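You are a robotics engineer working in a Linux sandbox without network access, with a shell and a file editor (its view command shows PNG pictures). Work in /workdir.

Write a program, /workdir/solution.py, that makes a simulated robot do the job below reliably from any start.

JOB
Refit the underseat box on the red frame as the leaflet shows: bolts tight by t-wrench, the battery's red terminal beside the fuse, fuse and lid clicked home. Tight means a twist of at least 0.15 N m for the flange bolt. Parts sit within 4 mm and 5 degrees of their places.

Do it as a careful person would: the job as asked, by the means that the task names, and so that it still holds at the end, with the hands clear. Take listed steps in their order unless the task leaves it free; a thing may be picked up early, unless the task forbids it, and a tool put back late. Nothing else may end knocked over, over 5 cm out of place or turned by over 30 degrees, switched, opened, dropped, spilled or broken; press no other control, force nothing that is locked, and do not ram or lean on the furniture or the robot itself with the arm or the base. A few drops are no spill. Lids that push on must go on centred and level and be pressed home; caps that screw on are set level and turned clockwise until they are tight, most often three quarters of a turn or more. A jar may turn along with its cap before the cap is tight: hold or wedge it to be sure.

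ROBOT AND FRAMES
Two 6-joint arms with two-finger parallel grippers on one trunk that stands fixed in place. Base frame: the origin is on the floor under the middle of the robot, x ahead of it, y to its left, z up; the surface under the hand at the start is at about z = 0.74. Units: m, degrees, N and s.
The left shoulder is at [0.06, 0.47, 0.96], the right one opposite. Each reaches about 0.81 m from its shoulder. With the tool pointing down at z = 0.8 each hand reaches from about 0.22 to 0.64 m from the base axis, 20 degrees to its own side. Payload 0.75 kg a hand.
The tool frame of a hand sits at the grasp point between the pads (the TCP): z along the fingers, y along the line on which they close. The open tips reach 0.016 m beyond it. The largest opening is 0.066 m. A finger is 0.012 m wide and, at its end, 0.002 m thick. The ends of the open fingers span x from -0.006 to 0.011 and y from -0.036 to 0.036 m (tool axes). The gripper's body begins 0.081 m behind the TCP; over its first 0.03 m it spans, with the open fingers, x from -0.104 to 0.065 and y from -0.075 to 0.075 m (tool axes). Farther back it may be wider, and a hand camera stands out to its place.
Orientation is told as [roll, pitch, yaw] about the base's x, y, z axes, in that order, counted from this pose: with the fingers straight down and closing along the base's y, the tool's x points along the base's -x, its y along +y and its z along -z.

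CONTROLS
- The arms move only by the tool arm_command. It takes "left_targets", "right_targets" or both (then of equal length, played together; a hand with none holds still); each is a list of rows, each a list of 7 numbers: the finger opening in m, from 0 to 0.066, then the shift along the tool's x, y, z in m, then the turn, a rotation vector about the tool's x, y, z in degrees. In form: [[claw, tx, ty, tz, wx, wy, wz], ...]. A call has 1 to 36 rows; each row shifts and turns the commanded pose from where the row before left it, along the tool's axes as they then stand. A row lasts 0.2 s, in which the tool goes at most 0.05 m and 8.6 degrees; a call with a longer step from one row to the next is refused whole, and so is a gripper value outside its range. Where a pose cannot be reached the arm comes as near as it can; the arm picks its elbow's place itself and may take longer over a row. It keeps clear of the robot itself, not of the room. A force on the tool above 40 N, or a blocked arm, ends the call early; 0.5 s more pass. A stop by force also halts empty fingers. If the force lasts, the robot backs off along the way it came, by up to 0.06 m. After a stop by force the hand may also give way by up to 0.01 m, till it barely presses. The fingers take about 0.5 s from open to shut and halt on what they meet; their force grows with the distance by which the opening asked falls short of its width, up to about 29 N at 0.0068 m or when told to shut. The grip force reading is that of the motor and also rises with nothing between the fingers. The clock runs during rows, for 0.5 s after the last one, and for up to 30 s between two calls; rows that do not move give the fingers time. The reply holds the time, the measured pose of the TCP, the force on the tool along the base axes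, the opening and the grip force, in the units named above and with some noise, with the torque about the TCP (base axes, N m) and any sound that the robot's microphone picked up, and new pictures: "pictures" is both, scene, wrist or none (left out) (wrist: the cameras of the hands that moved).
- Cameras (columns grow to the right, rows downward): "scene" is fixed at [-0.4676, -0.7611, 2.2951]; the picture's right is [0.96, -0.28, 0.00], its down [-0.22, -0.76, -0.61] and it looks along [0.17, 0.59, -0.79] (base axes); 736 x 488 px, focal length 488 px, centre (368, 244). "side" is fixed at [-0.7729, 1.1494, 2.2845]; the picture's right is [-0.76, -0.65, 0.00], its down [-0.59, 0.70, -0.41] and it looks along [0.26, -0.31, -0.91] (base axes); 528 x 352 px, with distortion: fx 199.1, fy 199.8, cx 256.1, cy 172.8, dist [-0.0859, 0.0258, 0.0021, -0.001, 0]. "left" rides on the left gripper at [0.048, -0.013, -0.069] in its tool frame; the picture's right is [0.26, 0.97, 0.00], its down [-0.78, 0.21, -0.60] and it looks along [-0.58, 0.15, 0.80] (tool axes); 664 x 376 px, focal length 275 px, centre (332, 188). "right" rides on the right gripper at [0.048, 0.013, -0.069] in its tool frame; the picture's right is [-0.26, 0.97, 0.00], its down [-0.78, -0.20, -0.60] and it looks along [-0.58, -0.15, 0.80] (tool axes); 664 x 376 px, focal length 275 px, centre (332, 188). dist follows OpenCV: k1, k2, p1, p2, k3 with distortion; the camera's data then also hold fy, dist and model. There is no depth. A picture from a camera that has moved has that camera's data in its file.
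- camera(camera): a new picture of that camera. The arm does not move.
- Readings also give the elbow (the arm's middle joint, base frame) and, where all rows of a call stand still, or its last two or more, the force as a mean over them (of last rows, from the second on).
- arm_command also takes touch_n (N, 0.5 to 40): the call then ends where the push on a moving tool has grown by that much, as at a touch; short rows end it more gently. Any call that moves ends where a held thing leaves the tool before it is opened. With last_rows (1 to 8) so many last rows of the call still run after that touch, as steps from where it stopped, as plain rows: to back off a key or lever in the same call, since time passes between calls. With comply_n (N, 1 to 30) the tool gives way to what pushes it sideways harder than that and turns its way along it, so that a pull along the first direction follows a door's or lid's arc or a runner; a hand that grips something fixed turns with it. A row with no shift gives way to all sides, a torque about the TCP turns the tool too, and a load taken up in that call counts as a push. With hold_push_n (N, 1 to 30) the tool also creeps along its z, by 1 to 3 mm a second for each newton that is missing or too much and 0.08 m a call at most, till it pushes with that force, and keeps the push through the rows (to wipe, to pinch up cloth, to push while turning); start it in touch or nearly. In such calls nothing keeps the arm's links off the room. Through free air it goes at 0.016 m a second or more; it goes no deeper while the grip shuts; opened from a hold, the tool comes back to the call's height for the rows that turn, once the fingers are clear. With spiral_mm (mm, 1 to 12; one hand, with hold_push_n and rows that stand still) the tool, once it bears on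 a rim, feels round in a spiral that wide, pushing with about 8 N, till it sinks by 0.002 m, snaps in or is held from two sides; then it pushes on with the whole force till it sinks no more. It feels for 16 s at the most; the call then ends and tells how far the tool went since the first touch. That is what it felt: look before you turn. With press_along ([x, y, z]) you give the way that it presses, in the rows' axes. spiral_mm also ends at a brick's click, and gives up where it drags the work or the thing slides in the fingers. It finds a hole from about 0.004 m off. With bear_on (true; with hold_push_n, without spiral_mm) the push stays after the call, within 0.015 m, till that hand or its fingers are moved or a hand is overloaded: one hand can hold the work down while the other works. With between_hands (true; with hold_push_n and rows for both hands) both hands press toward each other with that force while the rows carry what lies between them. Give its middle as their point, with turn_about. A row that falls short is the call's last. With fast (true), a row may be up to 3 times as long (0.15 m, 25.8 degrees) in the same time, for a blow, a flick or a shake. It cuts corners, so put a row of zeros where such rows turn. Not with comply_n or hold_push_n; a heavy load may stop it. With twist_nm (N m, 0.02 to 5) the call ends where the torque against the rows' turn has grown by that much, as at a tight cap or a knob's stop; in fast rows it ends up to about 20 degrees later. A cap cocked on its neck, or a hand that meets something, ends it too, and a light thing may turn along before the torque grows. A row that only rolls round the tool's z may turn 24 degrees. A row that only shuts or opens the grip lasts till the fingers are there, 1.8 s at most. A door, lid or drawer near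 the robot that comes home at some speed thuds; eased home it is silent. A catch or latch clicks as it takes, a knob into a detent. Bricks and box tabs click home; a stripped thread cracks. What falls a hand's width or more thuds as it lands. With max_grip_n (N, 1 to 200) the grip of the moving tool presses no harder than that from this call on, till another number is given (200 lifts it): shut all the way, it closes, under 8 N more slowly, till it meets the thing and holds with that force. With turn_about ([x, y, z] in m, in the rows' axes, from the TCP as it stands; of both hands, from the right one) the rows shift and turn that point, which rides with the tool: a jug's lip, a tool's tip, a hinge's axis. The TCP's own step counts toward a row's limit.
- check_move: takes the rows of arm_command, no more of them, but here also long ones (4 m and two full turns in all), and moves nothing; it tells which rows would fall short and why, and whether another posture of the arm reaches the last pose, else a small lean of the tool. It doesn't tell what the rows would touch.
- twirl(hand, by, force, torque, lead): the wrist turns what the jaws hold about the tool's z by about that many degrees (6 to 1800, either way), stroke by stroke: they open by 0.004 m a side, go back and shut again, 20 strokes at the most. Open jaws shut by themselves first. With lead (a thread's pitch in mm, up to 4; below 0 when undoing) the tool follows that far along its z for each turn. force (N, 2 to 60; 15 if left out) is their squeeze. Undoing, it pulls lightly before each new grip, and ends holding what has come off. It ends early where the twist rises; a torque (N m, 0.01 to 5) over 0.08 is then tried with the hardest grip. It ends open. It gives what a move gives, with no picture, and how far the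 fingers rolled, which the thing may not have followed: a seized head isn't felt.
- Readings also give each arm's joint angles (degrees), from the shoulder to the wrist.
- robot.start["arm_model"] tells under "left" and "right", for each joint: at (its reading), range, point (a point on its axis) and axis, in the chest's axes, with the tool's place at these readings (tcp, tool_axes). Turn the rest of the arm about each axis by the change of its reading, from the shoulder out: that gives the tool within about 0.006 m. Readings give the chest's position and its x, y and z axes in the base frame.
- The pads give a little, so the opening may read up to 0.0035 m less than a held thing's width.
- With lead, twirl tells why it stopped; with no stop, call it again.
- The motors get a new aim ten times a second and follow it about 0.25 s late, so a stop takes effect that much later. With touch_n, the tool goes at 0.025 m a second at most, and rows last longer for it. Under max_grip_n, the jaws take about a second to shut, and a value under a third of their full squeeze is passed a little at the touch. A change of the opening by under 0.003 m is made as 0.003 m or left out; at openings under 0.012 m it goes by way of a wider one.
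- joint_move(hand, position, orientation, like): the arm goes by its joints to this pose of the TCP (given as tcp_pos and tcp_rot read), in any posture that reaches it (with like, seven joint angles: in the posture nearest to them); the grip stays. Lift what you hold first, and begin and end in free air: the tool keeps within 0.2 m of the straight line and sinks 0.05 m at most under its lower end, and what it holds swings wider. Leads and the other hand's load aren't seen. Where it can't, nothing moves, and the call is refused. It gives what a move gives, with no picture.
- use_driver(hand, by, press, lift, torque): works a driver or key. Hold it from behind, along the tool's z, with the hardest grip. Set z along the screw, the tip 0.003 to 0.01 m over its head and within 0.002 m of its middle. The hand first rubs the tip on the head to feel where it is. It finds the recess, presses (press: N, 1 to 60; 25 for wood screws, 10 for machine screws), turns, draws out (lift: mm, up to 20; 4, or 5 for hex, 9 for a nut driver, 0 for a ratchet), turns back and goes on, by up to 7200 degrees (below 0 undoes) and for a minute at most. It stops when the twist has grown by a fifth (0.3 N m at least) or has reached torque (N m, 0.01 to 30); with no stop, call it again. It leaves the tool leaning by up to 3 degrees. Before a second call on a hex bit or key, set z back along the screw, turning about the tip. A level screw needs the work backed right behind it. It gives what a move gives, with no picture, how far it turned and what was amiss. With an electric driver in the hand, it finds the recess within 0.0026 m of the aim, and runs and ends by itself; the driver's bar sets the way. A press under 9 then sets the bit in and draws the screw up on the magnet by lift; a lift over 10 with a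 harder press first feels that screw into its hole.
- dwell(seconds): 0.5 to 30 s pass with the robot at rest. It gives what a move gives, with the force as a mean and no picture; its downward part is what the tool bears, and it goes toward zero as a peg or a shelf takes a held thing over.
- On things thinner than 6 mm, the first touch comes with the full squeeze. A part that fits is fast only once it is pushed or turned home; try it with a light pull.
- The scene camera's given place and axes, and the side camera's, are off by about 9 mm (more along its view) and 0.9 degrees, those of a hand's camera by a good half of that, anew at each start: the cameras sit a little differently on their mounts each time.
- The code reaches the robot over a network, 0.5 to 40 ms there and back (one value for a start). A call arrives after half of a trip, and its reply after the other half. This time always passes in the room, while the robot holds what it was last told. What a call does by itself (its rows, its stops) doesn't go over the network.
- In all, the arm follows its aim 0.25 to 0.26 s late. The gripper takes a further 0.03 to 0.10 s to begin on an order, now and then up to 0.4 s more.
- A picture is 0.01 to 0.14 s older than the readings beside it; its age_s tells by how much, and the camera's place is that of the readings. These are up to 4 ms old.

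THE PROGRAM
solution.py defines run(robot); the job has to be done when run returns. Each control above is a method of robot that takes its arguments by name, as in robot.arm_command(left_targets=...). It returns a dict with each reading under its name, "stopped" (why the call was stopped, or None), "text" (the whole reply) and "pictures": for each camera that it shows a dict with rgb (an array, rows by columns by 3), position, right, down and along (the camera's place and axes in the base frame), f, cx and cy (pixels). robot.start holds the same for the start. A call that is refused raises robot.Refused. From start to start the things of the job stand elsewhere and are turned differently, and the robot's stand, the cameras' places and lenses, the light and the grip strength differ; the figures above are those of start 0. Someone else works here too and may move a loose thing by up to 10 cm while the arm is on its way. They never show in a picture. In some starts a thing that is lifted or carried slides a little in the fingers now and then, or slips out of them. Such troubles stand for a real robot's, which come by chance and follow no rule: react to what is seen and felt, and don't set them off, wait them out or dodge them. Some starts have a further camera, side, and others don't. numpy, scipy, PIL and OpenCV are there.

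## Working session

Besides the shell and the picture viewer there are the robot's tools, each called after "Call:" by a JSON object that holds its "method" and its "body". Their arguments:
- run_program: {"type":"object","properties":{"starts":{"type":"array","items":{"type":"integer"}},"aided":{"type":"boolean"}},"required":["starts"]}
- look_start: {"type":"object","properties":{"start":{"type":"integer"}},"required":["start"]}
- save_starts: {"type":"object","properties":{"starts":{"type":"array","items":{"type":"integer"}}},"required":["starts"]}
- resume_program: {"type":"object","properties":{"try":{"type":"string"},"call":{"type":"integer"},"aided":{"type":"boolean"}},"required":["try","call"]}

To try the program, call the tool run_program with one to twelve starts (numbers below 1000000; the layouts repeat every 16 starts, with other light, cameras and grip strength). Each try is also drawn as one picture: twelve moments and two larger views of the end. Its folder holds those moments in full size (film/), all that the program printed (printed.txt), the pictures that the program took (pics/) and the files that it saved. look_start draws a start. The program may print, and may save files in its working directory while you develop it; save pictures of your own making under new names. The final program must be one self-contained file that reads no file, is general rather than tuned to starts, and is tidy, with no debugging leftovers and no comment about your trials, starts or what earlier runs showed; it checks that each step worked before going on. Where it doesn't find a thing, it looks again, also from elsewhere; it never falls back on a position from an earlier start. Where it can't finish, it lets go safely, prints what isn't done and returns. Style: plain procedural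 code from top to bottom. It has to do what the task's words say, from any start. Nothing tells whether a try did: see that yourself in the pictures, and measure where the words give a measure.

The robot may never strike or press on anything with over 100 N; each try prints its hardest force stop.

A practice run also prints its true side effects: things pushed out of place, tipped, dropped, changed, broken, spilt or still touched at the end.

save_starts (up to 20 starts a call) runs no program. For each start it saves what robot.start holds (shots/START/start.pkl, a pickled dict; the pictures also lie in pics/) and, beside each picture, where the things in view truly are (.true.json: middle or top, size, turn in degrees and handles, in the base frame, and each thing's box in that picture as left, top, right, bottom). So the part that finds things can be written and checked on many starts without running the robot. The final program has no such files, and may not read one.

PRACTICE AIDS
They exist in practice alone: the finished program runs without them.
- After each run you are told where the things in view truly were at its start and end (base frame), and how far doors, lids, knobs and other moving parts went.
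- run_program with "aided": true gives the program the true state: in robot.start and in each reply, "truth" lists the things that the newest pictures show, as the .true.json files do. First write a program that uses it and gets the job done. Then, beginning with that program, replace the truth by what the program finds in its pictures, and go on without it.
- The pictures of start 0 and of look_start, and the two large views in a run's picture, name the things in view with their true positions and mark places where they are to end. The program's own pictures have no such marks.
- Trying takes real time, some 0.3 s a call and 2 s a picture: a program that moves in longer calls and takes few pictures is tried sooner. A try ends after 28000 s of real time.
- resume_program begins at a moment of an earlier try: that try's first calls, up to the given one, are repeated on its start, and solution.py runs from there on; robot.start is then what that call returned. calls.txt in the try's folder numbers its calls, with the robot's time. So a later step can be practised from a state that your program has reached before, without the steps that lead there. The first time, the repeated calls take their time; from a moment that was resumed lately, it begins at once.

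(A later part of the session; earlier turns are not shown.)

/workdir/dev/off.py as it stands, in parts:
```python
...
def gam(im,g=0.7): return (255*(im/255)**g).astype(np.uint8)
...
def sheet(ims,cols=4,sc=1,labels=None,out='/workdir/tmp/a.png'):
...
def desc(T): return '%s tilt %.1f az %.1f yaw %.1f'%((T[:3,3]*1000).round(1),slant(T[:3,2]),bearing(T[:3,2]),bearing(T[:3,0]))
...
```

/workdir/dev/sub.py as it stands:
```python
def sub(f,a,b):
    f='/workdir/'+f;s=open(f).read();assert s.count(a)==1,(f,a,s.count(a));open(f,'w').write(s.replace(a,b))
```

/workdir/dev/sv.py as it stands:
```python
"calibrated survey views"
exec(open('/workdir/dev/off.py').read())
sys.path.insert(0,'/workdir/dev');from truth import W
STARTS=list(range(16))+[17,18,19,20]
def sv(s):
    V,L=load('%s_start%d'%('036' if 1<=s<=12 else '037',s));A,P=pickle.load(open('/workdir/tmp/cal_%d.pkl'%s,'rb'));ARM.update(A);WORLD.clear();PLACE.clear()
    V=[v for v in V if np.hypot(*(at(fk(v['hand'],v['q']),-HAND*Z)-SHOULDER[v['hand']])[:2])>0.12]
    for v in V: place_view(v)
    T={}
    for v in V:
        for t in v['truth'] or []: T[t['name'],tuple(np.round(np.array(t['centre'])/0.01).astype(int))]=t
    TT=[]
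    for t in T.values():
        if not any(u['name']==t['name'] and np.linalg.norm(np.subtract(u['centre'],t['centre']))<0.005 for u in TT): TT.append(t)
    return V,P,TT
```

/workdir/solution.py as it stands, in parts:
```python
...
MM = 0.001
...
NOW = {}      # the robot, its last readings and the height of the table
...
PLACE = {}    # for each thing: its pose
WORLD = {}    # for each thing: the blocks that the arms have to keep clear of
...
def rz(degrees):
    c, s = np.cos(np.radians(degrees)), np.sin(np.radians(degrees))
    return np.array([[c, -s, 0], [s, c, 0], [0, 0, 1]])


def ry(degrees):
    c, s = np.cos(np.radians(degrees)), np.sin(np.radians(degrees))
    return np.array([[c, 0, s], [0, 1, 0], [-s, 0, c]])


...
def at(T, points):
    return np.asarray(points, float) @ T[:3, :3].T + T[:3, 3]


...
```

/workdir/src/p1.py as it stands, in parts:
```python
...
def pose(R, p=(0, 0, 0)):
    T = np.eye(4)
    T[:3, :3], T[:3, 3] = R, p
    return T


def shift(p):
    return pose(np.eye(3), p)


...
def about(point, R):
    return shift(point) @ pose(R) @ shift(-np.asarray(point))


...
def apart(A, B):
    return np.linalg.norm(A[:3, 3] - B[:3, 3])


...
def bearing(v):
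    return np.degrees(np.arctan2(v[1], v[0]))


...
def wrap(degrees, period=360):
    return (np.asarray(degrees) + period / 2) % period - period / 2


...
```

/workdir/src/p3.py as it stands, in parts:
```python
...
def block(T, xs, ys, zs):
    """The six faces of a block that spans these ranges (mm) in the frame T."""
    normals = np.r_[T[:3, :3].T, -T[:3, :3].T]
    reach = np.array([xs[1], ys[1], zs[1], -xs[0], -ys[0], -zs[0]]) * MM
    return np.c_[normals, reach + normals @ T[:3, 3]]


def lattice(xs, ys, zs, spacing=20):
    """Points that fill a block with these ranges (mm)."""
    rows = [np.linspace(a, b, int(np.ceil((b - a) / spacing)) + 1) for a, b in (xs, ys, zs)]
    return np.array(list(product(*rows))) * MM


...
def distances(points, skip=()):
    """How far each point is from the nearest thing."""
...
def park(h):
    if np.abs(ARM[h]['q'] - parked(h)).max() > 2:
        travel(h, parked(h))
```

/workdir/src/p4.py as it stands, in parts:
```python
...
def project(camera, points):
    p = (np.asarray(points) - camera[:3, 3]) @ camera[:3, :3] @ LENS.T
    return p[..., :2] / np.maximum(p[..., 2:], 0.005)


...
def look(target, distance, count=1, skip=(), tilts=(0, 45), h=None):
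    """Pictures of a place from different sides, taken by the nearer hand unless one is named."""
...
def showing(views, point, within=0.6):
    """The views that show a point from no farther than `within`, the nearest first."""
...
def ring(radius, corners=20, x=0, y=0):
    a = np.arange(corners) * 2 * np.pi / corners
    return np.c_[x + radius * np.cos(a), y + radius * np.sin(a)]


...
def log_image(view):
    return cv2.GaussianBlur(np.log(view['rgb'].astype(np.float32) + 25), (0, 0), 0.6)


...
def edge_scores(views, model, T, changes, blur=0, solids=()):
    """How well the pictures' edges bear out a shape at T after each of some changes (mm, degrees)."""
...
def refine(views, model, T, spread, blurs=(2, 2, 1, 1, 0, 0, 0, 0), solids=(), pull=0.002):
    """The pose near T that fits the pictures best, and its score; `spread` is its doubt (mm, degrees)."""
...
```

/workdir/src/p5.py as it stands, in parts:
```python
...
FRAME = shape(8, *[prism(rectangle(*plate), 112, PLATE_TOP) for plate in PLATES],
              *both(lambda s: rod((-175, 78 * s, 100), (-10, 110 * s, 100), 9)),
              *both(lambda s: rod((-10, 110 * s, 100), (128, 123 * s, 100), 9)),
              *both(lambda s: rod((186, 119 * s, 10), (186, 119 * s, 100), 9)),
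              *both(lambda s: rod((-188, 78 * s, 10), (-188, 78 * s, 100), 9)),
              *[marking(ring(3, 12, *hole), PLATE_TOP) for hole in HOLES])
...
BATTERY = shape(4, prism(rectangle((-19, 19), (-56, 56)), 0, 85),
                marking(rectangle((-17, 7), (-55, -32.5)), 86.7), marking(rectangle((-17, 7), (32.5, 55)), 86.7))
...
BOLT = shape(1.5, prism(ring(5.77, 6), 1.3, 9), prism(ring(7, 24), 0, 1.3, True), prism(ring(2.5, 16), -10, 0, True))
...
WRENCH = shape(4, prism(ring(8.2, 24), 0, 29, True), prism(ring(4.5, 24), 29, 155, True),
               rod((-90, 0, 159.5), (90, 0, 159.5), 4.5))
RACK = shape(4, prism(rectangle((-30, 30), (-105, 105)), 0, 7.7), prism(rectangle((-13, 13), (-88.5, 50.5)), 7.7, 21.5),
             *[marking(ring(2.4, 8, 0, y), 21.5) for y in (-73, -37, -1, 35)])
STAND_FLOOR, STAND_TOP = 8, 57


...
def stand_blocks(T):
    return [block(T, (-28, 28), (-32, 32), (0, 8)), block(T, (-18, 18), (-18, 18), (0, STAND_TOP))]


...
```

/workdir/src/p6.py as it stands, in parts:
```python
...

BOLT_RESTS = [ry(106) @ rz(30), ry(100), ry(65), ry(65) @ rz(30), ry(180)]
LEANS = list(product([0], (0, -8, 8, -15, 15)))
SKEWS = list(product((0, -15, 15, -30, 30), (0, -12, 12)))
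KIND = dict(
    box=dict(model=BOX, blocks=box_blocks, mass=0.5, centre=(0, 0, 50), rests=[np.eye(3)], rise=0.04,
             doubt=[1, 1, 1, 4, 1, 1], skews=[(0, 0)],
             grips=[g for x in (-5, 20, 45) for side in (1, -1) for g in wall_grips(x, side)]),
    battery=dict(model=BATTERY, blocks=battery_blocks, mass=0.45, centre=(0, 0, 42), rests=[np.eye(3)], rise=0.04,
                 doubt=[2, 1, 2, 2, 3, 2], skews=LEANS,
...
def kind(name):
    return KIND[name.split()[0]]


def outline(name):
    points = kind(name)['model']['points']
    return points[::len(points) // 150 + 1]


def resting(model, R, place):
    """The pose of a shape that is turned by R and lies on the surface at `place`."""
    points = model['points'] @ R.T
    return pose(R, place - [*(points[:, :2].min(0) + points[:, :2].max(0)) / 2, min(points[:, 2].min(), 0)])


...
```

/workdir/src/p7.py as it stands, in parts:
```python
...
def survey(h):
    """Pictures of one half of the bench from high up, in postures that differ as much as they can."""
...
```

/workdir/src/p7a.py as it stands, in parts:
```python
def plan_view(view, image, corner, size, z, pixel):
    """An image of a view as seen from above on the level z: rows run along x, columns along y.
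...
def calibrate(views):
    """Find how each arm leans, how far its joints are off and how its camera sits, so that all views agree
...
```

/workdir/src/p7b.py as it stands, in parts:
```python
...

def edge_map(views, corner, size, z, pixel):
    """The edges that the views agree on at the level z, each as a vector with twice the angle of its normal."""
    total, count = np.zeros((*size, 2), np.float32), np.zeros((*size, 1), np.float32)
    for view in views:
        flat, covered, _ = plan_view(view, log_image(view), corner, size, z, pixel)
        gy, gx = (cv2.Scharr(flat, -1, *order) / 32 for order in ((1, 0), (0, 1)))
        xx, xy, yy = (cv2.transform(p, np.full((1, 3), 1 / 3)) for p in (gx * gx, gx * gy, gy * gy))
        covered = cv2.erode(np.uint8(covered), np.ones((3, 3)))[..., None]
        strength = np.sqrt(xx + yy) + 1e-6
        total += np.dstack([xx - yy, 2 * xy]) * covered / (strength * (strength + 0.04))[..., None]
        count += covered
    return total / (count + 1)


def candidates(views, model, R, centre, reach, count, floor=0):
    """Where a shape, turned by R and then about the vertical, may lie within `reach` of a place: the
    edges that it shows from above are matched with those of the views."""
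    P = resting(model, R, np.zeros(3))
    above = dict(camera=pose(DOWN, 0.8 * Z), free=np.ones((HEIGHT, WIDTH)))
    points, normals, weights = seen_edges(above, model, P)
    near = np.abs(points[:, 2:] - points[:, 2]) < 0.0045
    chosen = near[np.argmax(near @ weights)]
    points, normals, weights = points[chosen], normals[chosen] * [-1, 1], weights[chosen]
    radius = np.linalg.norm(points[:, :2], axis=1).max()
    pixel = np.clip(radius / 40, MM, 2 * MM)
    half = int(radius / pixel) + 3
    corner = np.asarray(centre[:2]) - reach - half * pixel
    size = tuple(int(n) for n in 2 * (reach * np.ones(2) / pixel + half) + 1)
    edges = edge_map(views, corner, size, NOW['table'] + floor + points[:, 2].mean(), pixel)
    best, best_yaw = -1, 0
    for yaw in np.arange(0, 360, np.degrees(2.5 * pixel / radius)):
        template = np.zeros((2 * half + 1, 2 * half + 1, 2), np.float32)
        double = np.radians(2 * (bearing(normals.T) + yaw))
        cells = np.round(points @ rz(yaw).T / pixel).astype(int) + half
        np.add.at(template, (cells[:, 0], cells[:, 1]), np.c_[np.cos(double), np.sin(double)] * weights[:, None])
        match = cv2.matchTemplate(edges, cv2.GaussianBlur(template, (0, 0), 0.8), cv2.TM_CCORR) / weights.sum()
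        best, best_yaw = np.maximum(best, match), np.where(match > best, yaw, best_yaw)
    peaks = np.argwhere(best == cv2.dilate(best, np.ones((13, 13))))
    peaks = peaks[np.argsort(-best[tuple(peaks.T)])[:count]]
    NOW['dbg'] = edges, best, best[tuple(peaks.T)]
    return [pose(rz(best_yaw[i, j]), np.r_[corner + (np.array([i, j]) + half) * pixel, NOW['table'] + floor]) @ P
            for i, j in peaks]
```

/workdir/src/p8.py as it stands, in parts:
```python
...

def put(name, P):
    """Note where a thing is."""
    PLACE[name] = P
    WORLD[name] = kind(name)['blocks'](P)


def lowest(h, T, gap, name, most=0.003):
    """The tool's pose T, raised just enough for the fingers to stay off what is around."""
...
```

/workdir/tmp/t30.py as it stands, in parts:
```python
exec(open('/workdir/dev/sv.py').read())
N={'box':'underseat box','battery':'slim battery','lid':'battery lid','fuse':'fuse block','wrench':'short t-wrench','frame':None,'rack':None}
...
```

```bash
cd /workdir; python - <<'E'
exec(open('/workdir/dev/sub.py').read())
sub('src/p7b.py',"    NOW['dbg'] = edges, best, best[tuple(peaks.T)]\n","")
sub('src/p7b.py','''def edge_map(views, corner, size, z, pixel):
    """The edges that the views agree on at the level z, each as a vector with twice the angle of its normal."""
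    total, count = np.zeros((*size, 2), np.float32), np.zeros((*size, 1), np.float32)
    for view in views:
        flat, covered, _ = plan_view(view, log_image(view), corner, size, z, pixel)
        gy, gx = (cv2.Scharr(flat, -1, *order) / 32 for order in ((1, 0), (0, 1)))
        xx, xy, yy = (cv2.transform(p, np.full((1, 3), 1 / 3)) for p in (gx * gx, gx * gy, gy * gy))
        covered = cv2.erode(np.uint8(covered), np.ones((3, 3)))[..., None]
        strength = np.sqrt(xx + yy) + 1e-6
        total += np.dstack([xx - yy, 2 * xy]) * covered / (strength * (strength + 0.04))[..., None]
        count += covered
    return total / (count + 1)
''','''def plan_edges(view, corner, size, z, pixel, contrast):
    """The edges in a plan view: their strength, and a vector with twice the angle of their normal."""
    flat, covered, _ = plan_view(view, log_image(view), corner, size, z, pixel)
    gy, gx = (cv2.Scharr(flat, -1, *order) / 32 for order in ((1, 0), (0, 1)))
    xx, xy, yy = (cv2.transform(p, np.full((1, 3), 1 / 3)) for p in (gx * gx, gx * gy, gy * gy))
    strength = np.sqrt(xx + yy) + 1e-6
    return np.dstack([xx + yy, xx - yy, 2 * xy]) / (strength * (strength + contrast))[..., None], np.uint8(covered)


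def edge_map(views, corner, size, z, pixel):
    """The edges that the views agree on at the level z."""
    total, count = np.zeros((*size, 2), np.float32), np.zeros((*size, 1), np.float32)
    for view in views:
        edges, covered = plan_edges(view, corner, size, z, pixel, 0.04)
        covered = cv2.erode(covered, np.ones((3, 3)))[..., None]
        total += edges[..., 1:] * covered
        count += covered
    return total / (count + 1)


def peaks(image, window):
    found = np.argwhere((image == cv2.dilate(image, np.ones((window, window)))) & (image > 0))
    return found[np.argsort(-image[tuple(found.T)])]


def specks(views, centre, reach):
    """The places within `reach` where the views agree on something small, the most marked first."""
    pixel, z = 1.5 * MM, NOW['table'] + 0.009
    corner, size = np.asarray(centre[:2]) - reach, tuple(int(n) for n in 2 * reach * np.ones(2) / pixel)
    layers = []
    for view in views:
        edges, covered = plan_edges(view, corner, size, z, pixel, 0.1)
        edges = cv2.GaussianBlur(edges, (0, 0), 1.8)
        all_round = edges[..., 0] - np.hypot(edges[..., 1], edges[..., 2])
        layers.append(np.where(cv2.erode(covered, np.ones((9, 9))), all_round, np.inf))
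    count = np.isfinite(layers).sum(0)
    median = np.take_along_axis(np.sort(layers, 0), count[None] // 2, 0)[0]
    return [np.r_[corner + cell * pixel, z] for cell in peaks(np.where(count > 2, median, 0), 9)]
''')
sub('src/p7b.py','''    peaks = np.argwhere(best == cv2.dilate(best, np.ones((13, 13))))
    peaks = peaks[np.argsort(-best[tuple(peaks.T)])[:count]]
''','')
sub('src/p7b.py','for i, j in peaks]','for i, j in peaks(best, 13)[:count]]')
sub('src/p6.py','''BOLT_RESTS = [ry(106) @ rz(30), ry(100), ry(65), ry(65) @ rz(30), ry(180)]
''','''BOLT_RESTS = [ry(106) @ rz(30), ry(100), ry(65) @ rz(15), ry(180)]
''')
sub('src/p6.py','''KIND = dict(
''','''KIND = dict(
    frame=dict(model=FRAME, blocks=frame_blocks, centre=(0, 0, 110), rests=[np.eye(3)]),
    rack=dict(model=RACK, blocks=rack_blocks, centre=(0, 0, 10), rests=[np.eye(3)]),
    wrench=dict(model=WRENCH, blocks=wrench_blocks, mass=0.19, centre=(0, 0, 120), rests=[np.eye(3)]),
''')
E
cat > src/p7c.py <<'E'


BOLTS = ['bolt %d' % n for n in (1, 2, 3, 4)]
BENCH = np.array([0.52, 0]), np.array([0.28, 0.66])    # the middle and the half size of what the hands can reach
SURE = 0.27                                            # a fit with this score is the thing


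def put(name, P):
    """Note where a thing is."""
    PLACE[name] = P
    WORLD[name] = kind(name)['blocks'](P)


def middle(name, P=None):
    return at(PLACE[name] if P is None else P, np.array(kind(name)['centre']) * MM)


def floors(place):
    """The heights above the table of what a small thing may lie on around a place."""
    heights = np.arange(30) * MM
    columns = [np.r_[xy, NOW['table'] + 0.5 * MM] + heights[:, None] * Z for xy in ring(6, 4) * MM + place[:2]]
    return {(heights + MM)[distances(c, BOLTS + ['fuse']) < 0].max(initial=0) for c in columns}


def redness(views, points):
    colours = [cv2.remap(view['rgb'], np.float32(project(view['camera'], points))[None], None, cv2.INTER_LINEAR)
               for view in views]
    return np.mean(np.log(np.array(colours) + 25.0) @ [1, -0.5, -0.5])


def fit(name, views, P):
    """The pose of a thing that lies at about P, or there the other way round, and its score."""
    views, small = showing(views, middle(name, P))[:6], name == 'fuse' or name in BOLTS
    turned = about(middle(name, P), rz(180))
    spread = [2, 2, 2, 1.5, 1.5, 5] if small else [2.5, 2.5, 1, 0.3, 0.3, 1.5]
    P, score = max((refine(views, kind(name)['model'], T, spread) for T in (P, turned @ P)), key=lambda f: f[1])
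    if name == 'battery' and views:
        pad = lattice((-16, 6), (34, 54), (86.7, 86.7), 4)
        if redness(views, at(P, pad)) > redness(views, at(P, pad * [1, -1, 1])):
            P, score = refine(views, BATTERY, P @ pose(rz(180)), spread)
    return P, score


def fit_bolt(views, place):
    """The pose and score of a bolt that lies within some millimetres of a place."""
    grid = np.pad(lattice((-6, 6), (-6, 6), (0, 0), 1) / MM, ((0, 0), (0, 3)))
    found = []
    for R, floor in product(BOLT_RESTS, floors(place)):
        for yaw in range(0, 360 if R[2, 2] > -0.9 else 60, 18):
            T = resting(BOLT, rz(yaw) @ R, np.r_[place[:2], NOW['table'] + floor])
            scores = edge_scores(views, BOLT, T, grid, 1)[0]
            found.append((scores.max(), shift(grid[scores.argmax(), :3] * MM) @ T))
    found.sort(key=lambda f: -f[0])
    return max((refine(views, BOLT, T, [0.8, 0.8, 0.5, 3, 3, 6], (1, 1, 0, 0, 0)) for _, T in found[:6]),
               key=lambda f: f[1])


def find_bolts(names, views, centre, reach):
    """Take a closer look at each speck in the views, until these bolts are found. Gives those that aren't."""
    names, close = list(names), []
    for place in specks(views, centre, reach)[:60]:
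        if names and distances(place[None] + 0.015 * Z, ('table', 'rack'))[0] > 0.008:
            if len(showing(close, place, 0.26)) < 2:
                close += look(place, 0.19, 2, tilts=(0, 35))
            P, score = fit_bolt(showing(close, place, 0.3)[:3], place)
            print('   speck', (place * 1000).round(), desc(P), round(score, 2), NOW['bolt truth'](P))
            if score > SURE and all(apart(P, PLACE[name]) > 0.012 for name in BOLTS if name in WORLD):
                put(names.pop(0), P)
    return names


def search(name, views, centre, reach):
    """The best fit of a thing within `reach` of a place, and its score."""
    K, floor = kind(name), dict(wrench=STAND_FLOOR, fuse=3).get(name, 0) * MM
    places = [P for R in K['rests'] for P in candidates(views, K['model'], R, centre, reach, 3 + 5 * (name == 'fuse'), floor)]
    return max((fit(name, views, P) for P in places), key=lambda f: f[1], default=(None, 0))


def map_room(marks):
    """From the marks of the survey: the free part of the bench, the leaning leaflet and the room's side."""
    R = rz(wrap(bearing(PLACE['frame'][:3, 0]), 90))
    bench = marks[np.abs(marks[:, 2] - NOW['table']) < 0.002] @ R
    low, high = np.percentile(bench, (0.3, 99.7), axis=0) / MM
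    NOW['spots'] = lattice((low[0] + 25, high[0] - 25), (low[1] + 25, high[1] - 25), [NOW['table'] / MM] * 2, 15) @ R.T
    side = min(-620, low[1] - 70, at(PLACE['box'], outline('box'))[:, 1].min() / MM - 70)
    WORLD['room'] = [TRUNK, block(np.eye(4), (-600, 600), (-1200, side), (0, 2000))]
    heights = marks[:, 2] - NOW['table']
    raised = marks[(heights > 0.025) & (heights < 0.13) & (distances(marks, ('table',)) > 0.02)] - Z * NOW['table']
    best = (0,)
    for yaw in np.arange(-40, 40, 0.5):
        T = pose(rz(yaw) @ ry(-LEAFLET_SLOPE), Z * NOW['table'])
        local = raised @ T[:3, :3]
        for depth in local[::5, 2]:
            flat = local[np.abs(local[:, 2] - depth) < 0.003]
            best = max(best, (len(flat), T, flat), key=lambda b: b[0])
    if best[0] > 20:
        (_, right, front), (_, left, _) = np.percentile(best[2], (2, 98), axis=0) / MM
        foot = -front / np.tan(np.radians(LEAFLET_SLOPE))
        WORLD['room'].append(block(best[1], (foot, foot + 335), (min(right, left - 450), max(left, right + 450)),
                                   (front - 200, front + 6)))
        print('   leaflet', best[0], desc(best[1] @ shift(np.array([foot + 165, (left + right) / 2, front]) * MM)), left - right)
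    print('   bench', low, high, side)
E
cat >> src/p7c.py <<'E'


def explore():
    """Calibrate the arms and find everything."""
    WORLD['room'] = UNSEEN
    park('right')
    views = survey('left') + survey('right')
    marks = calibrate(views)
    for name in ('frame', 'box', 'battery', 'lid', 'rack', 'wrench', 'fuse'):
        P, score = search(name, views, *BENCH)
        print('   found', name, desc(P), round(score, 2))
        put(name, P)
    WORLD['stand'] = stand_blocks(pose(PLACE['rack'][:3, :3], np.r_[PLACE['wrench'][:2, 3], NOW['table']]))
    map_room(marks)
    find_bolts(BOLTS, views, *BENCH)
E
python - <<'E'
exec(open('/workdir/dev/sub.py').read())
sub('src/p8.py','''def put(name, P):
    """Note where a thing is."""
    PLACE[name] = P
    WORLD[name] = kind(name)['blocks'](P)


''','')
sub('src/p5.py','STAND_FLOOR, STAND_TOP = 8, 57\n','''STAND_FLOOR, STAND_TOP, LEAFLET_SLOPE = 8, 57, 54
TRUNK = block(np.eye(4), (-150, 60), (-100, 100), (0, 1500))
UNSEEN = [TRUNK, block(np.eye(4), (150, 900), (-900, 900), (0, 935)), block(np.eye(4), (720, 900), (-900, 900), (0, 1100)),
          block(np.eye(4), (-600, 600), (-1200, -620), (0, 2000))]    # where the hands stay out until they have looked
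''')
E
cat > tmp/t31.py <<'E'
exec(open('/workdir/dev/sv.py').read())
def find_bolts(*a): pass
for s in map(int,sys.argv[1:]):
    V,P,T=sv(s);print('start',s,W[s%16])
    for name in ('frame', 'box', 'battery', 'lid', 'rack', 'wrench', 'fuse'):
        A, score = search(name, V, *BENCH);print('   ',name,desc(A),round(score,2));put(name,A)
    WORLD['stand'] = stand_blocks(pose(PLACE['rack'][:3, :3], np.r_[PLACE['wrench'][:2, 3], NOW['table']]))
    t=time.time();map_room(P);print(time.time()-t,[(u['name'],u['centre'],u['yaw']) for u in T if 'bolt' not in u['name']])
    tr=[np.array(u['centre'][:2]) for u in T if 'bolt' in u['name']]
    S=[p for p in specks(V,*BENCH)[:200] if distances(p[None]+0.015*Z,('table','rack'))[0]>0.008];A=specks(V,*BENCH)
    print('   ranks',sorted(next((i for i,p in enumerate(S) if np.linalg.norm(p[:2]-c)<0.008),999) for c in tr),sorted(next((i for i,p in enumerate(A) if np.linalg.norm(p[:2]-c)<0.008),999) for c in tr),flush=True)
E
export OMP_NUM_THREADS=1; (python tmp/t31.py 0 1 2 3 > tmp/o1.txt 2>&1 &  python tmp/t31.py 4 5 13 7 > tmp/o2.txt 2>&1; wait); cat tmp/o1.txt tmp/o2.txt
```

```text
start 0 (0.395, 0.54)
    frame [494.9  49.2 740.2] tilt 0.4 az -170.0 yaw -89.6 0.4
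    box [ 550.5 -319.7  740. ] tilt 0.4 az 39.3 yaw -28.7 0.46
    battery [543.5 351.5 739.9] tilt 0.1 az -93.7 yaw -113.9 0.49
    lid [596.1 505.3 740. ] tilt 0.1 az 164.0 yaw 169.6 0.41
    rack [384.5 394.4 740.2] tilt 0.1 az -118.8 yaw 0.0 0.44
    wrench [394.8 538.9 748.2] tilt 0.1 az 166.8 yaw 179.0 0.35
    fuse [289.8 218.1 747.2] tilt 87.2 az 14.2 yaw 24.1 0.36
   leaflet 60 [785.2 383.5 873.5] tilt 54.0 az -178.0 yaw 2.0 376.4634753555642
   bench [ 256.0322 -542.0988  738.0325] [893.2754 613.6871 741.9777] -620
0.031104326248168945 [('underseat box', [0.55, -0.319, 0.795], -29.0), ('slim battery', [0.544, 0.352, 0.787], -114.0), ('fuse block', [0.307, 0.223, 0.748], -166.0), ('battery lid', [0.597, 0.506, 0.749], 169.0), ('lid', [0.243, -0.661, 1.121], 177.0), ('coolant bottle', [0.382, -0.657, 1.059], 176.0), ('motor oil bottle', [0.094, -0.655, 1.059], -180.0), ('motor oil bottle', [-0.044, -0.655, 1.059], 177.0), ('short t-wrench', [0.395, 0.54, 0.83], 0.0), ('leaflet', [0.794, 0.387, 0.873], -88.0), ('spray can', [0.243, -0.661, 1.037], 177.0)]
   ranks [0, 1, 4, 6] [1, 2, 6, 8]
start 1 (0.445, 0.39)
    frame [544.1 -99.3 740.4] tilt 0.1 az 155.3 yaw -89.8 0.41
    box [ 560.9 -474.6  739.6] tilt 0.2 az 53.2 yaw -4.6 0.49
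    battery [624.7 155.1 739.8] tilt 0.1 az -149.2 yaw 74.1 0.41
    lid [588.7 308.1 740.2] tilt 0.0 az -55.6 yaw -93.7 0.44
    rack [434.2 245.4 740. ] tilt 0.0 az 41.7 yaw 0.0 0.45
    wrench [444.7 391.  748. ] tilt 0.1 az -14.0 yaw -179.9 0.33
    fuse [480.5 187.3 752.2] tilt 86.3 az 112.4 yaw 137.1 0.21
   leaflet 502 [810.3 124.  873.5] tilt 54.0 az 174.5 yaw -5.5 348.3813898316678
   bench [ 304.7819 -668.2954  738.0304] [894.1362 476.6625 741.9575] -738.2954302560559
0.1791553497314453 [('underseat box', [0.561, -0.474, 0.795], -5.0), ('slim battery', [0.625, 0.154, 0.787], 74.0), ('fuse block', [0.472, 0.202, 0.753], 7.0), ('battery lid', [0.589, 0.307, 0.749], -94.0), ('lid', [0.293, -0.811, 1.121], 177.0), ('spray can', [0.293, -0.811, 1.037], 177.0), ('motor oil bottle', [0.144, -0.805, 1.059], -180.0), ('lid', [0.144, -0.805, 1.163], -180.0), ('coolant bottle', [0.432, -0.807, 1.059], 176.0), ('lid', [0.432, -0.807, 1.163], 176.0), ('short t-wrench', [0.445, 0.39, 0.83], 0.0), ('leaflet', [0.816, 0.107, 0.873], -95.0)]
   ranks [0, 1, 2, 3] [0, 1, 2, 4]
start 2 (0.445, 0.39)
    frame [544.2 -99.9 740.9] tilt 0.1 az 146.6 yaw -89.9 0.42
    box [ 626.1 -513.4  739.1] tilt 0.1 az -63.3 yaw 29.9 0.48
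    battery [647.2 163.7 740. ] tilt 0.1 az 141.2 yaw -48.7 0.4
    lid [574.6 291.8 740.5] tilt 0.0 az -51.0 yaw -91.7 0.43
    rack [435.3 245.  740.3] tilt 0.0 az 80.7 yaw -0.1 0.47
    wrench [445.9 389.6 748. ] tilt 0.1 az 163.0 yaw 0.4 0.4
    fuse [368.8 131.6 747.5] tilt 86.7 az 173.9 yaw 162.0 0.41
   leaflet 286 [813.3  28.4 873.5] tilt 54.0 az 179.5 yaw -0.5 357.0950212023695
   bench [ 305.1143 -652.6236  738.0534] [843.9826 473.7329 741.9545] -736.5582148727264
0.13599014282226562 [('underseat box', [0.626, -0.512, 0.795], 30.0), ('slim battery', [0.647, 0.164, 0.787], -49.0), ('fuse block', [0.352, 0.134, 0.748], -7.0), ('battery lid', [0.574, 0.292, 0.749], -92.0), ('lid', [0.293, -0.811, 1.121], 177.0), ('spray can', [0.293, -0.811, 1.037], 177.0), ('motor oil bottle', [0.144, -0.805, 1.059], -180.0), ('lid', [0.144, -0.805, 1.163], -180.0), ('coolant bottle', [0.432, -0.807, 1.059], 176.0), ('lid', [0.432, -0.807, 1.163], 176.0), ('short t-wrench', [0.445, 0.39, 0.83], 0.0), ('leaflet', [0.821, 0.039, 0.873], -90.0)]
   ranks [0, 1, 3, 4] [0, 3, 5, 6]
start 3 (0.395, 0.54)
    frame [494.8  49.7 740. ] tilt 0.3 az 175.8 yaw -90.0 0.37
    box [ 541.5 -333.7  739.4] tilt 0.2 az 36.7 yaw 165.5 0.44
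    battery [627.2 317.5 739.7] tilt 0.2 az -165.2 yaw -84.6 0.4
    lid [574.7 445.9 740.2] tilt 0.1 az 111.0 yaw -97.6 0.37
    rack [384.9 394.7 739.6] tilt 0.0 az -114.5 yaw -0.0 0.45
    wrench [393.7 539.8 748.1] tilt 0.0 az 41.9 yaw 0.0 0.38
    fuse [479.6 319.  747.3] tilt 87.8 az -3.8 yaw 0.4 0.31
   leaflet 244 [804.  230.9 873.5] tilt 54.0 az -176.5 yaw 3.5 309.9431345291462
   bench [ 260.0142 -545.9942  738.0297] [859.3248 628.7081 741.9617] -620
0.11898922920227051 [('underseat box', [0.541, -0.334, 0.795], 166.0), ('slim battery', [0.627, 0.317, 0.787], -84.0), ('fuse block', [0.497, 0.318, 0.748], 175.0), ('battery lid', [0.575, 0.446, 0.749], -97.0), ('lid', [0.243, -0.661, 1.121], 177.0), ('spray can', [0.243, -0.661, 1.037], 177.0), ('coolant bottle', [0.382, -0.657, 1.059], 176.0), ('lid', [0.382, -0.657, 1.163], 176.0), ('motor oil bottle', [0.094, -0.655, 1.059], -180.0), ('lid', [0.094, -0.655, 1.163], -180.0), ('leaflet', [0.808, 0.279, 0.873], -87.0), ('short t-wrench', [0.395, 0.54, 0.83], 0.0), ('motor oil bottle', [-0.044, -0.655, 1.059], 177.0)]
   ranks [0, 2, 3, 15] [0, 2, 3, 16]
start 4 (0.445, 0.44)
    frame [545.2 -50.6 740.5] tilt 0.2 az -153.4 yaw -89.9 0.4
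    box [ 698.7 -452.5  739.6] tilt 0.2 az 168.7 yaw -177.8 0.44
    battery [663.9 226.4 739.9] tilt 0.2 az 153.5 yaw -80.5 0.47
    lid [634.1 341.6 740.1] tilt 0.0 az 146.1 yaw -94.8 0.44
    rack [435.3 295.2 740.4] tilt 0.0 az -0.1 yaw -0.0 0.47
    wrench [445.9 440.2 748.2] tilt 0.0 az -6.9 yaw 179.8 0.38
    fuse [ 342.5 -111.7  746.8] tilt 87.3 az 56.5 yaw 45.0 0.38
   leaflet 94 [869.3 215.3 873.5] tilt 54.0 az 177.5 yaw -2.5 360.26926405268557
   bench [ 304.0547 -626.1487  738.0391] [866.6686 528.9286 741.9621] -696.148722579399
0.08952999114990234 [('underseat box', [0.699, -0.452, 0.795], -178.0), ('slim battery', [0.663, 0.227, 0.787], -80.0), ('fuse block', [0.352, -0.098, 0.748], -123.0), ('battery lid', [0.633, 0.342, 0.749], -94.0), ('lid', [0.293, -0.761, 1.121], 177.0), ('spray can', [0.293, -0.761, 1.037], 177.0), ('motor oil bottle', [0.144, -0.755, 1.059], -180.0), ('coolant bottle', [0.432, -0.757, 1.059], 176.0), ('lid', [0.432, -0.757, 1.163], 176.0), ('motor oil bottle', [0.006, -0.755, 1.059], 177.0), ('lid', [0.006, -0.755, 1.163], 177.0), ('short t-wrench', [0.445, 0.44, 0.83], 0.0), ('leaflet', [0.875, 0.206, 0.873], -92.0)]
   ranks [0, 6, 9, 23] [0, 6, 10, 27]
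start 5 (0.495, 0.49)
    frame [595.8  -0.2 740.3] tilt 0.2 az -139.3 yaw -90.0 0.38
    box [ 515.  -381.6  739.4] tilt 0.2 az 79.2 yaw -94.3 0.43
    battery [720.5 258.  739.7] tilt 0.1 az -165.4 yaw -122.5 0.45
    lid [651.8 384.8 740. ] tilt 0.2 az 129.3 yaw -92.8 0.44
    rack [485.4 345.  740.3] tilt 0.0 az 156.2 yaw 0.0 0.5
    wrench [495.4 490.4 747.4] tilt 0.2 az -154.4 yaw -0.3 0.38
    fuse [368.1 136.6 748.2] tilt 87.1 az -42.2 yaw -38.3 0.37
   leaflet 27 [890.  156.3 873.5] tilt 54.0 az 178.0 yaw -2.0 447.6780085476951
   bench [ 348.8794 -511.6066  738.0414] [903.6143 581.4842 741.9602] -654.474865148852
0.051787376403808594 [('underseat box', [0.514, -0.381, 0.795], -94.0), ('slim battery', [0.719, 0.259, 0.787], -122.0), ('fuse block', [0.381, 0.125, 0.748], 139.0), ('battery lid', [0.651, 0.385, 0.749], -93.0), ('lid', [0.343, -0.711, 1.121], 177.0), ('motor oil bottle', [0.194, -0.705, 1.059], -180.0), ('spray can', [0.343, -0.711, 1.037], 177.0), ('lid', [0.194, -0.705, 1.163], -180.0), ('coolant bottle', [0.483, -0.706, 1.059], 176.0), ('lid', [0.483, -0.706, 1.163], 176.0), ('motor oil bottle', [0.056, -0.705, 1.059], 177.0), ('lid', [0.056, -0.705, 1.163], 177.0), ('short t-wrench', [0.495, 0.49, 0.83], 0.0), ('leaflet', [0.897, 0.225, 0.873], -92.0)]
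   ranks [0, 1, 3, 6] [0, 1, 3, 6]
start 13 (0.395, 0.54)
    frame [495.5  50.2 740.1] tilt 0.2 az -145.9 yaw -90.1 0.4
    box [ 466.8 -344.3  740. ] tilt 0.2 az 62.9 yaw -19.4 0.49
    battery [605.6 329.4 740. ] tilt 0.2 az 150.7 yaw -70.7 0.45
    lid [596.9 517.1 740.1] tilt 0.1 az 152.3 yaw 159.7 0.4
    rack [384.7 395.2 740.4] tilt 0.1 az -74.7 yaw -0.1 0.48
    wrench [395.4 540.2 747.5] tilt 0.2 az 110.2 yaw -0.1 0.43
    fuse [510.7 203.1 753.3] tilt 86.2 az -61.4 yaw -57.6 0.32
   leaflet 135 [805.7 330.7 873.5] tilt 54.0 az 177.5 yaw -2.5 391.1607199909155
   bench [ 252.8014 -537.2646  738.0305] [901.3592 620.3268 741.9713] -620
0.05202627182006836 [('underseat box', [0.468, -0.344, 0.795], -19.0), ('slim battery', [0.606, 0.329, 0.787], -71.0), ('fuse block', [0.518, 0.188, 0.758], 119.0), ('battery lid', [0.597, 0.517, 0.749], 160.0), ('lid', [0.243, -0.661, 1.121], 177.0), ('spray can', [0.243, -0.661, 1.037], 177.0), ('coolant bottle', [0.382, -0.657, 1.059], 176.0), ('lid', [0.382, -0.657, 1.163], 176.0), ('motor oil bottle', [0.094, -0.655, 1.059], -180.0), ('lid', [0.094, -0.655, 1.163], -180.0), ('motor oil bottle', [-0.044, -0.655, 1.059], 177.0), ('lid', [-0.044, -0.655, 1.163], 177.0), ('short t-wrench', [0.395, 0.54, 0.83], 0.0), ('leaflet', [0.814, 0.333, 0.873], -93.0)]
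   ranks [9, 12, 23, 24] [10, 13, 26, 27]
start 7 (0.395, 0.44)
    frame [495.1 -50.  740.2] tilt 0.2 az -145.3 yaw -90.2 0.4
    box [ 604.3 -415.8  739.5] tilt 0.2 az 65.6 yaw -7.1 0.47
    battery [604.9 230.8 739.6] tilt 0.1 az -148.7 yaw -91.0 0.46
    lid [617.4 357.  740.3] tilt 0.1 az -20.9 yaw -1.1 0.41
    rack [385.  295.2 740. ] tilt 0.1 az -17.7 yaw -0.2 0.48
    wrench [395.5 440.6 747.8] tilt 0.2 az -15.0 yaw 179.8 0.39
    fuse [441.5 312.6 750.1] tilt 84.6 az 173.5 yaw -177.3 0.27
   leaflet 350 [786.9 161.6 873.5] tilt 54.0 az -179.5 yaw 0.5 368.9704475001648
   bench [ 252.647  -635.3804  738.0231] [858.0789 532.2618 741.9774] -705.3803577349355
0.19578862190246582 [('underseat box', [0.606, -0.415, 0.795], -7.0), ('slim battery', [0.605, 0.231, 0.787], -91.0), ('fuse block', [0.424, 0.314, 0.753], 0.0), ('battery lid', [0.617, 0.357, 0.749], -1.0), ('lid', [0.243, -0.761, 1.121], 177.0), ('spray can', [0.243, -0.761, 1.037], 177.0), ('coolant bottle', [0.382, -0.757, 1.059], 176.0), ('lid', [0.382, -0.757, 1.163], 176.0), ('motor oil bottle', [0.094, -0.755, 1.059], -180.0), ('short t-wrench', [0.395, 0.44, 0.83], 0.0), ('lid', [0.094, -0.755, 1.163], -180.0), ('motor oil bottle', [-0.044, -0.755, 1.059], 177.0), ('leaflet', [0.794, 0.161, 0.873], -89.0)]
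   ranks [0, 1, 7, 999] [0, 1, 8, 999]
```

```bash
cd /workdir; cat > tmp/t32.py <<'E'
exec(open('/workdir/dev/sv.py').read())
ims=[]
for s in STARTS:
    V,P,T=sv(s);A=specks(V,*BENCH)[:300]
    for u in T:
        if 'bolt' in u['name'] or 'fuse' in u['name']:
            c=np.array(u['centre']);r=next((i for i,p in enumerate(A) if np.linalg.norm(p[:2]-c[:2])<0.008),999)
            if 'fuse' in u['name']: print(s,'fuse',u['centre'],u['tilt']);continue
            print(s,'     bolt',u['centre'],u['tilt'],r,round(min(np.linalg.norm(p[:2]-c[:2]) for p in A[:60])*1000,1))
            if r>25:
                for v in showing(V,c)[:2]:
                    p=project(v['camera'],c);im=cv2.getRectSubPix(v['rgb'],(70,70),tuple(map(float,p)));ims.append(gam(im))
sheet(ims,6,3)
E
export OMP_NUM_THREADS=1; python tmp/t32.py | awk '{printf "%s | ", $0; if (NR%3==0) print ""}'
```

```text
0 fuse [0.307, 0.223, 0.748] 87 | 0      bolt [0.442, 0.474, 0.747] 106 2 5.5 | 0      bolt [0.388, 0.484, 0.755] 100 1 2.7 | 
0      bolt [0.429, 0.415, 0.747] 106 6 1.8 | 0      bolt [0.363, 0.324, 0.755] 92 8 4.5 | 1      bolt [0.354, 0.322, 0.747] 106 4 3.5 | 
1      bolt [0.394, 0.195, 0.749] 180 2 1.8 | 1      bolt [0.341, 0.216, 0.747] 106 1 3.8 | 1      bolt [0.375, 0.156, 0.747] 106 0 2.1 | 
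1 fuse [0.472, 0.202, 0.753] 96 | 2      bolt [0.389, 0.214, 0.746] 65 0 2.5 | 2      bolt [0.475, 0.179, 0.747] 106 6 0.7 | 
2      bolt [0.387, 0.081, 0.747] 106 5 0.0 | 2 fuse [0.352, 0.134, 0.748] 87 | 2      bolt [0.359, 0.253, 0.747] 106 3 2.2 | 
3      bolt [0.454, 0.346, 0.747] 106 2 2.7 | 3 fuse [0.497, 0.318, 0.748] 87 | 3      bolt [0.321, 0.437, 0.747] 106 0 1.0 | 
3      bolt [0.339, 0.399, 0.747] 100 3 2.1 | 3      bolt [0.301, 0.259, 0.747] 106 16 2.1 | 4      bolt [0.476, 0.361, 0.747] 106 0 1.4 | 
4      bolt [0.409, 0.264, 0.755] 107 6 6.5 | 4      bolt [0.483, 0.251, 0.747] 100 10 3.0 | 4      bolt [0.384, 0.184, 0.747] 106 27 7.8 | 
4 fuse [0.352, -0.098, 0.748] 87 | 5      bolt [0.482, 0.405, 0.755] 100 1 2.9 | 5      bolt [0.531, 0.334, 0.747] 106 3 1.8 | 
5      bolt [0.401, 0.307, 0.747] 106 0 2.8 | 5      bolt [0.452, 0.215, 0.747] 106 6 7.0 | 5 fuse [0.381, 0.125, 0.748] 87 | 
6      bolt [0.433, 0.433, 0.755] 100 2 4.3 | 6      bolt [0.388, 0.273, 0.749] 180 6 2.5 | 6      bolt [0.482, 0.327, 0.747] 106 0 5.7 | 
6      bolt [0.487, 0.235, 0.747] 106 15 5.3 | 6 fuse [0.501, 0.393, 0.748] 87 | 7      bolt [0.369, 0.386, 0.755] 106 999 11.7 | 
7      bolt [0.322, 0.339, 0.747] 106 0 1.0 | 7      bolt [0.431, 0.241, 0.747] 106 1 2.8 | 7 fuse [0.424, 0.314, 0.753] 106 | 
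7      bolt [0.523, 0.297, 0.747] 106 8 1.6 | 8      bolt [0.321, 0.404, 0.755] 100 2 5.0 | 8 fuse [0.419, 0.27, 0.748] 87 | 
8      bolt [0.414, 0.345, 0.747] 106 5 1.5 | 8      bolt [0.282, 0.334, 0.747] 106 0 2.9 | 8      bolt [0.274, 0.285, 0.747] 106 1 1.6 | 
9      bolt [0.418, 0.211, 0.747] 106 13 2.8 | 9 fuse [0.465, 0.394, 0.748] 87 | 9      bolt [0.331, 0.22, 0.746] 65 7 4.1 | 
9      bolt [0.309, 0.125, 0.747] 106 999 9.1 | 9      bolt [0.321, 0.325, 0.75] 175 3 0.5 | 10      bolt [0.399, 0.213, 0.747] 101 8 2.1 | 
10      bolt [0.412, 0.188, 0.747] 100 7 3.2 | 10 fuse [0.405, 0.282, 0.748] 87 | 10      bolt [0.363, 0.265, 0.755] 100 999 10.1 | 
10      bolt [0.298, 0.242, 0.749] 177 999 8.2 | 11      bolt [0.461, 0.221, 0.747] 106 3 3.6 | 11      bolt [0.46, 0.188, 0.747] 106 7 3.6 | 
11 fuse [0.307, 0.36, 0.748] 87 | 11      bolt [0.427, 0.347, 0.746] 65 0 1.1 | 11      bolt [0.36, 0.284, 0.755] 100 5 5.1 | 
12      bolt [0.457, 0.403, 0.755] 100 7 3.6 | 12      bolt [0.363, 0.358, 0.747] 106 0 1.8 | 12      bolt [0.394, 0.39, 0.747] 99 1 0.5 | 
12      bolt [0.356, 0.312, 0.747] 106 3 3.0 | 12 fuse [0.693, 0.316, 0.748] 87 | 13      bolt [0.403, 0.461, 0.755] 100 27 5.4 | 
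13      bolt [0.397, 0.283, 0.747] 106 26 7.0 | 13 fuse [0.518, 0.188, 0.758] 87 | 13      bolt [0.493, 0.35, 0.747] 106 10 2.1 | 
13      bolt [0.423, 0.368, 0.749] 180 13 2.5 | 14      bolt [0.432, 0.277, 0.747] 100 0 7.8 | 14      bolt [0.438, 0.132, 0.746] 65 4 0.0 | 
14      bolt [0.517, 0.166, 0.747] 106 1 2.7 | 14      bolt [0.389, 0.081, 0.747] 100 2 1.8 | 14 fuse [0.318, 0.099, 0.748] 87 | 
15      bolt [0.327, 0.301, 0.747] 106 2 1.0 | 15      bolt [0.456, 0.285, 0.746] 64 1 0.0 | 15      bolt [0.442, 0.234, 0.747] 106 3 2.5 | 
15      bolt [0.489, 0.187, 0.747] 106 8 1.8 | 15 fuse [0.285, 0.104, 0.748] 87 | 17      bolt [0.394, 0.195, 0.749] 180 12 1.8 | 
17      bolt [0.341, 0.216, 0.747] 106 999 8.5 | 17      bolt [0.375, 0.156, 0.747] 106 999 8.1 | 17 fuse [0.472, 0.202, 0.753] 96 | 
17      bolt [0.353, 0.322, 0.747] 106 3 0.7 | 18      bolt [0.475, 0.179, 0.747] 106 2 2.2 | 18 fuse [0.352, 0.134, 0.748] 87 | 
18      bolt [0.359, 0.253, 0.747] 106 999 8.9 | 18      bolt [0.387, 0.081, 0.747] 106 4 2.1 | 18      bolt [0.389, 0.214, 0.746] 65 1 2.5 | 
19      bolt [0.321, 0.437, 0.747] 106 2 6.3 | 19      bolt [0.454, 0.346, 0.747] 106 1 1.4 | 19      bolt [0.339, 0.399, 0.747] 100 8 1.5 | 
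19 fuse [0.497, 0.318, 0.748] 87 | 19      bolt [0.301, 0.259, 0.747] 106 15 2.2 | 20      bolt [0.476, 0.361, 0.747] 106 1 4.0 | 
20      bolt [0.409, 0.264, 0.755] 107 2 5.0 | 20      bolt [0.483, 0.251, 0.747] 100 999 8.8 | 20      bolt [0.384, 0.184, 0.747] 106 0 1.8 | 
20 fuse [0.352, -0.098, 0.748] 87 | 
```

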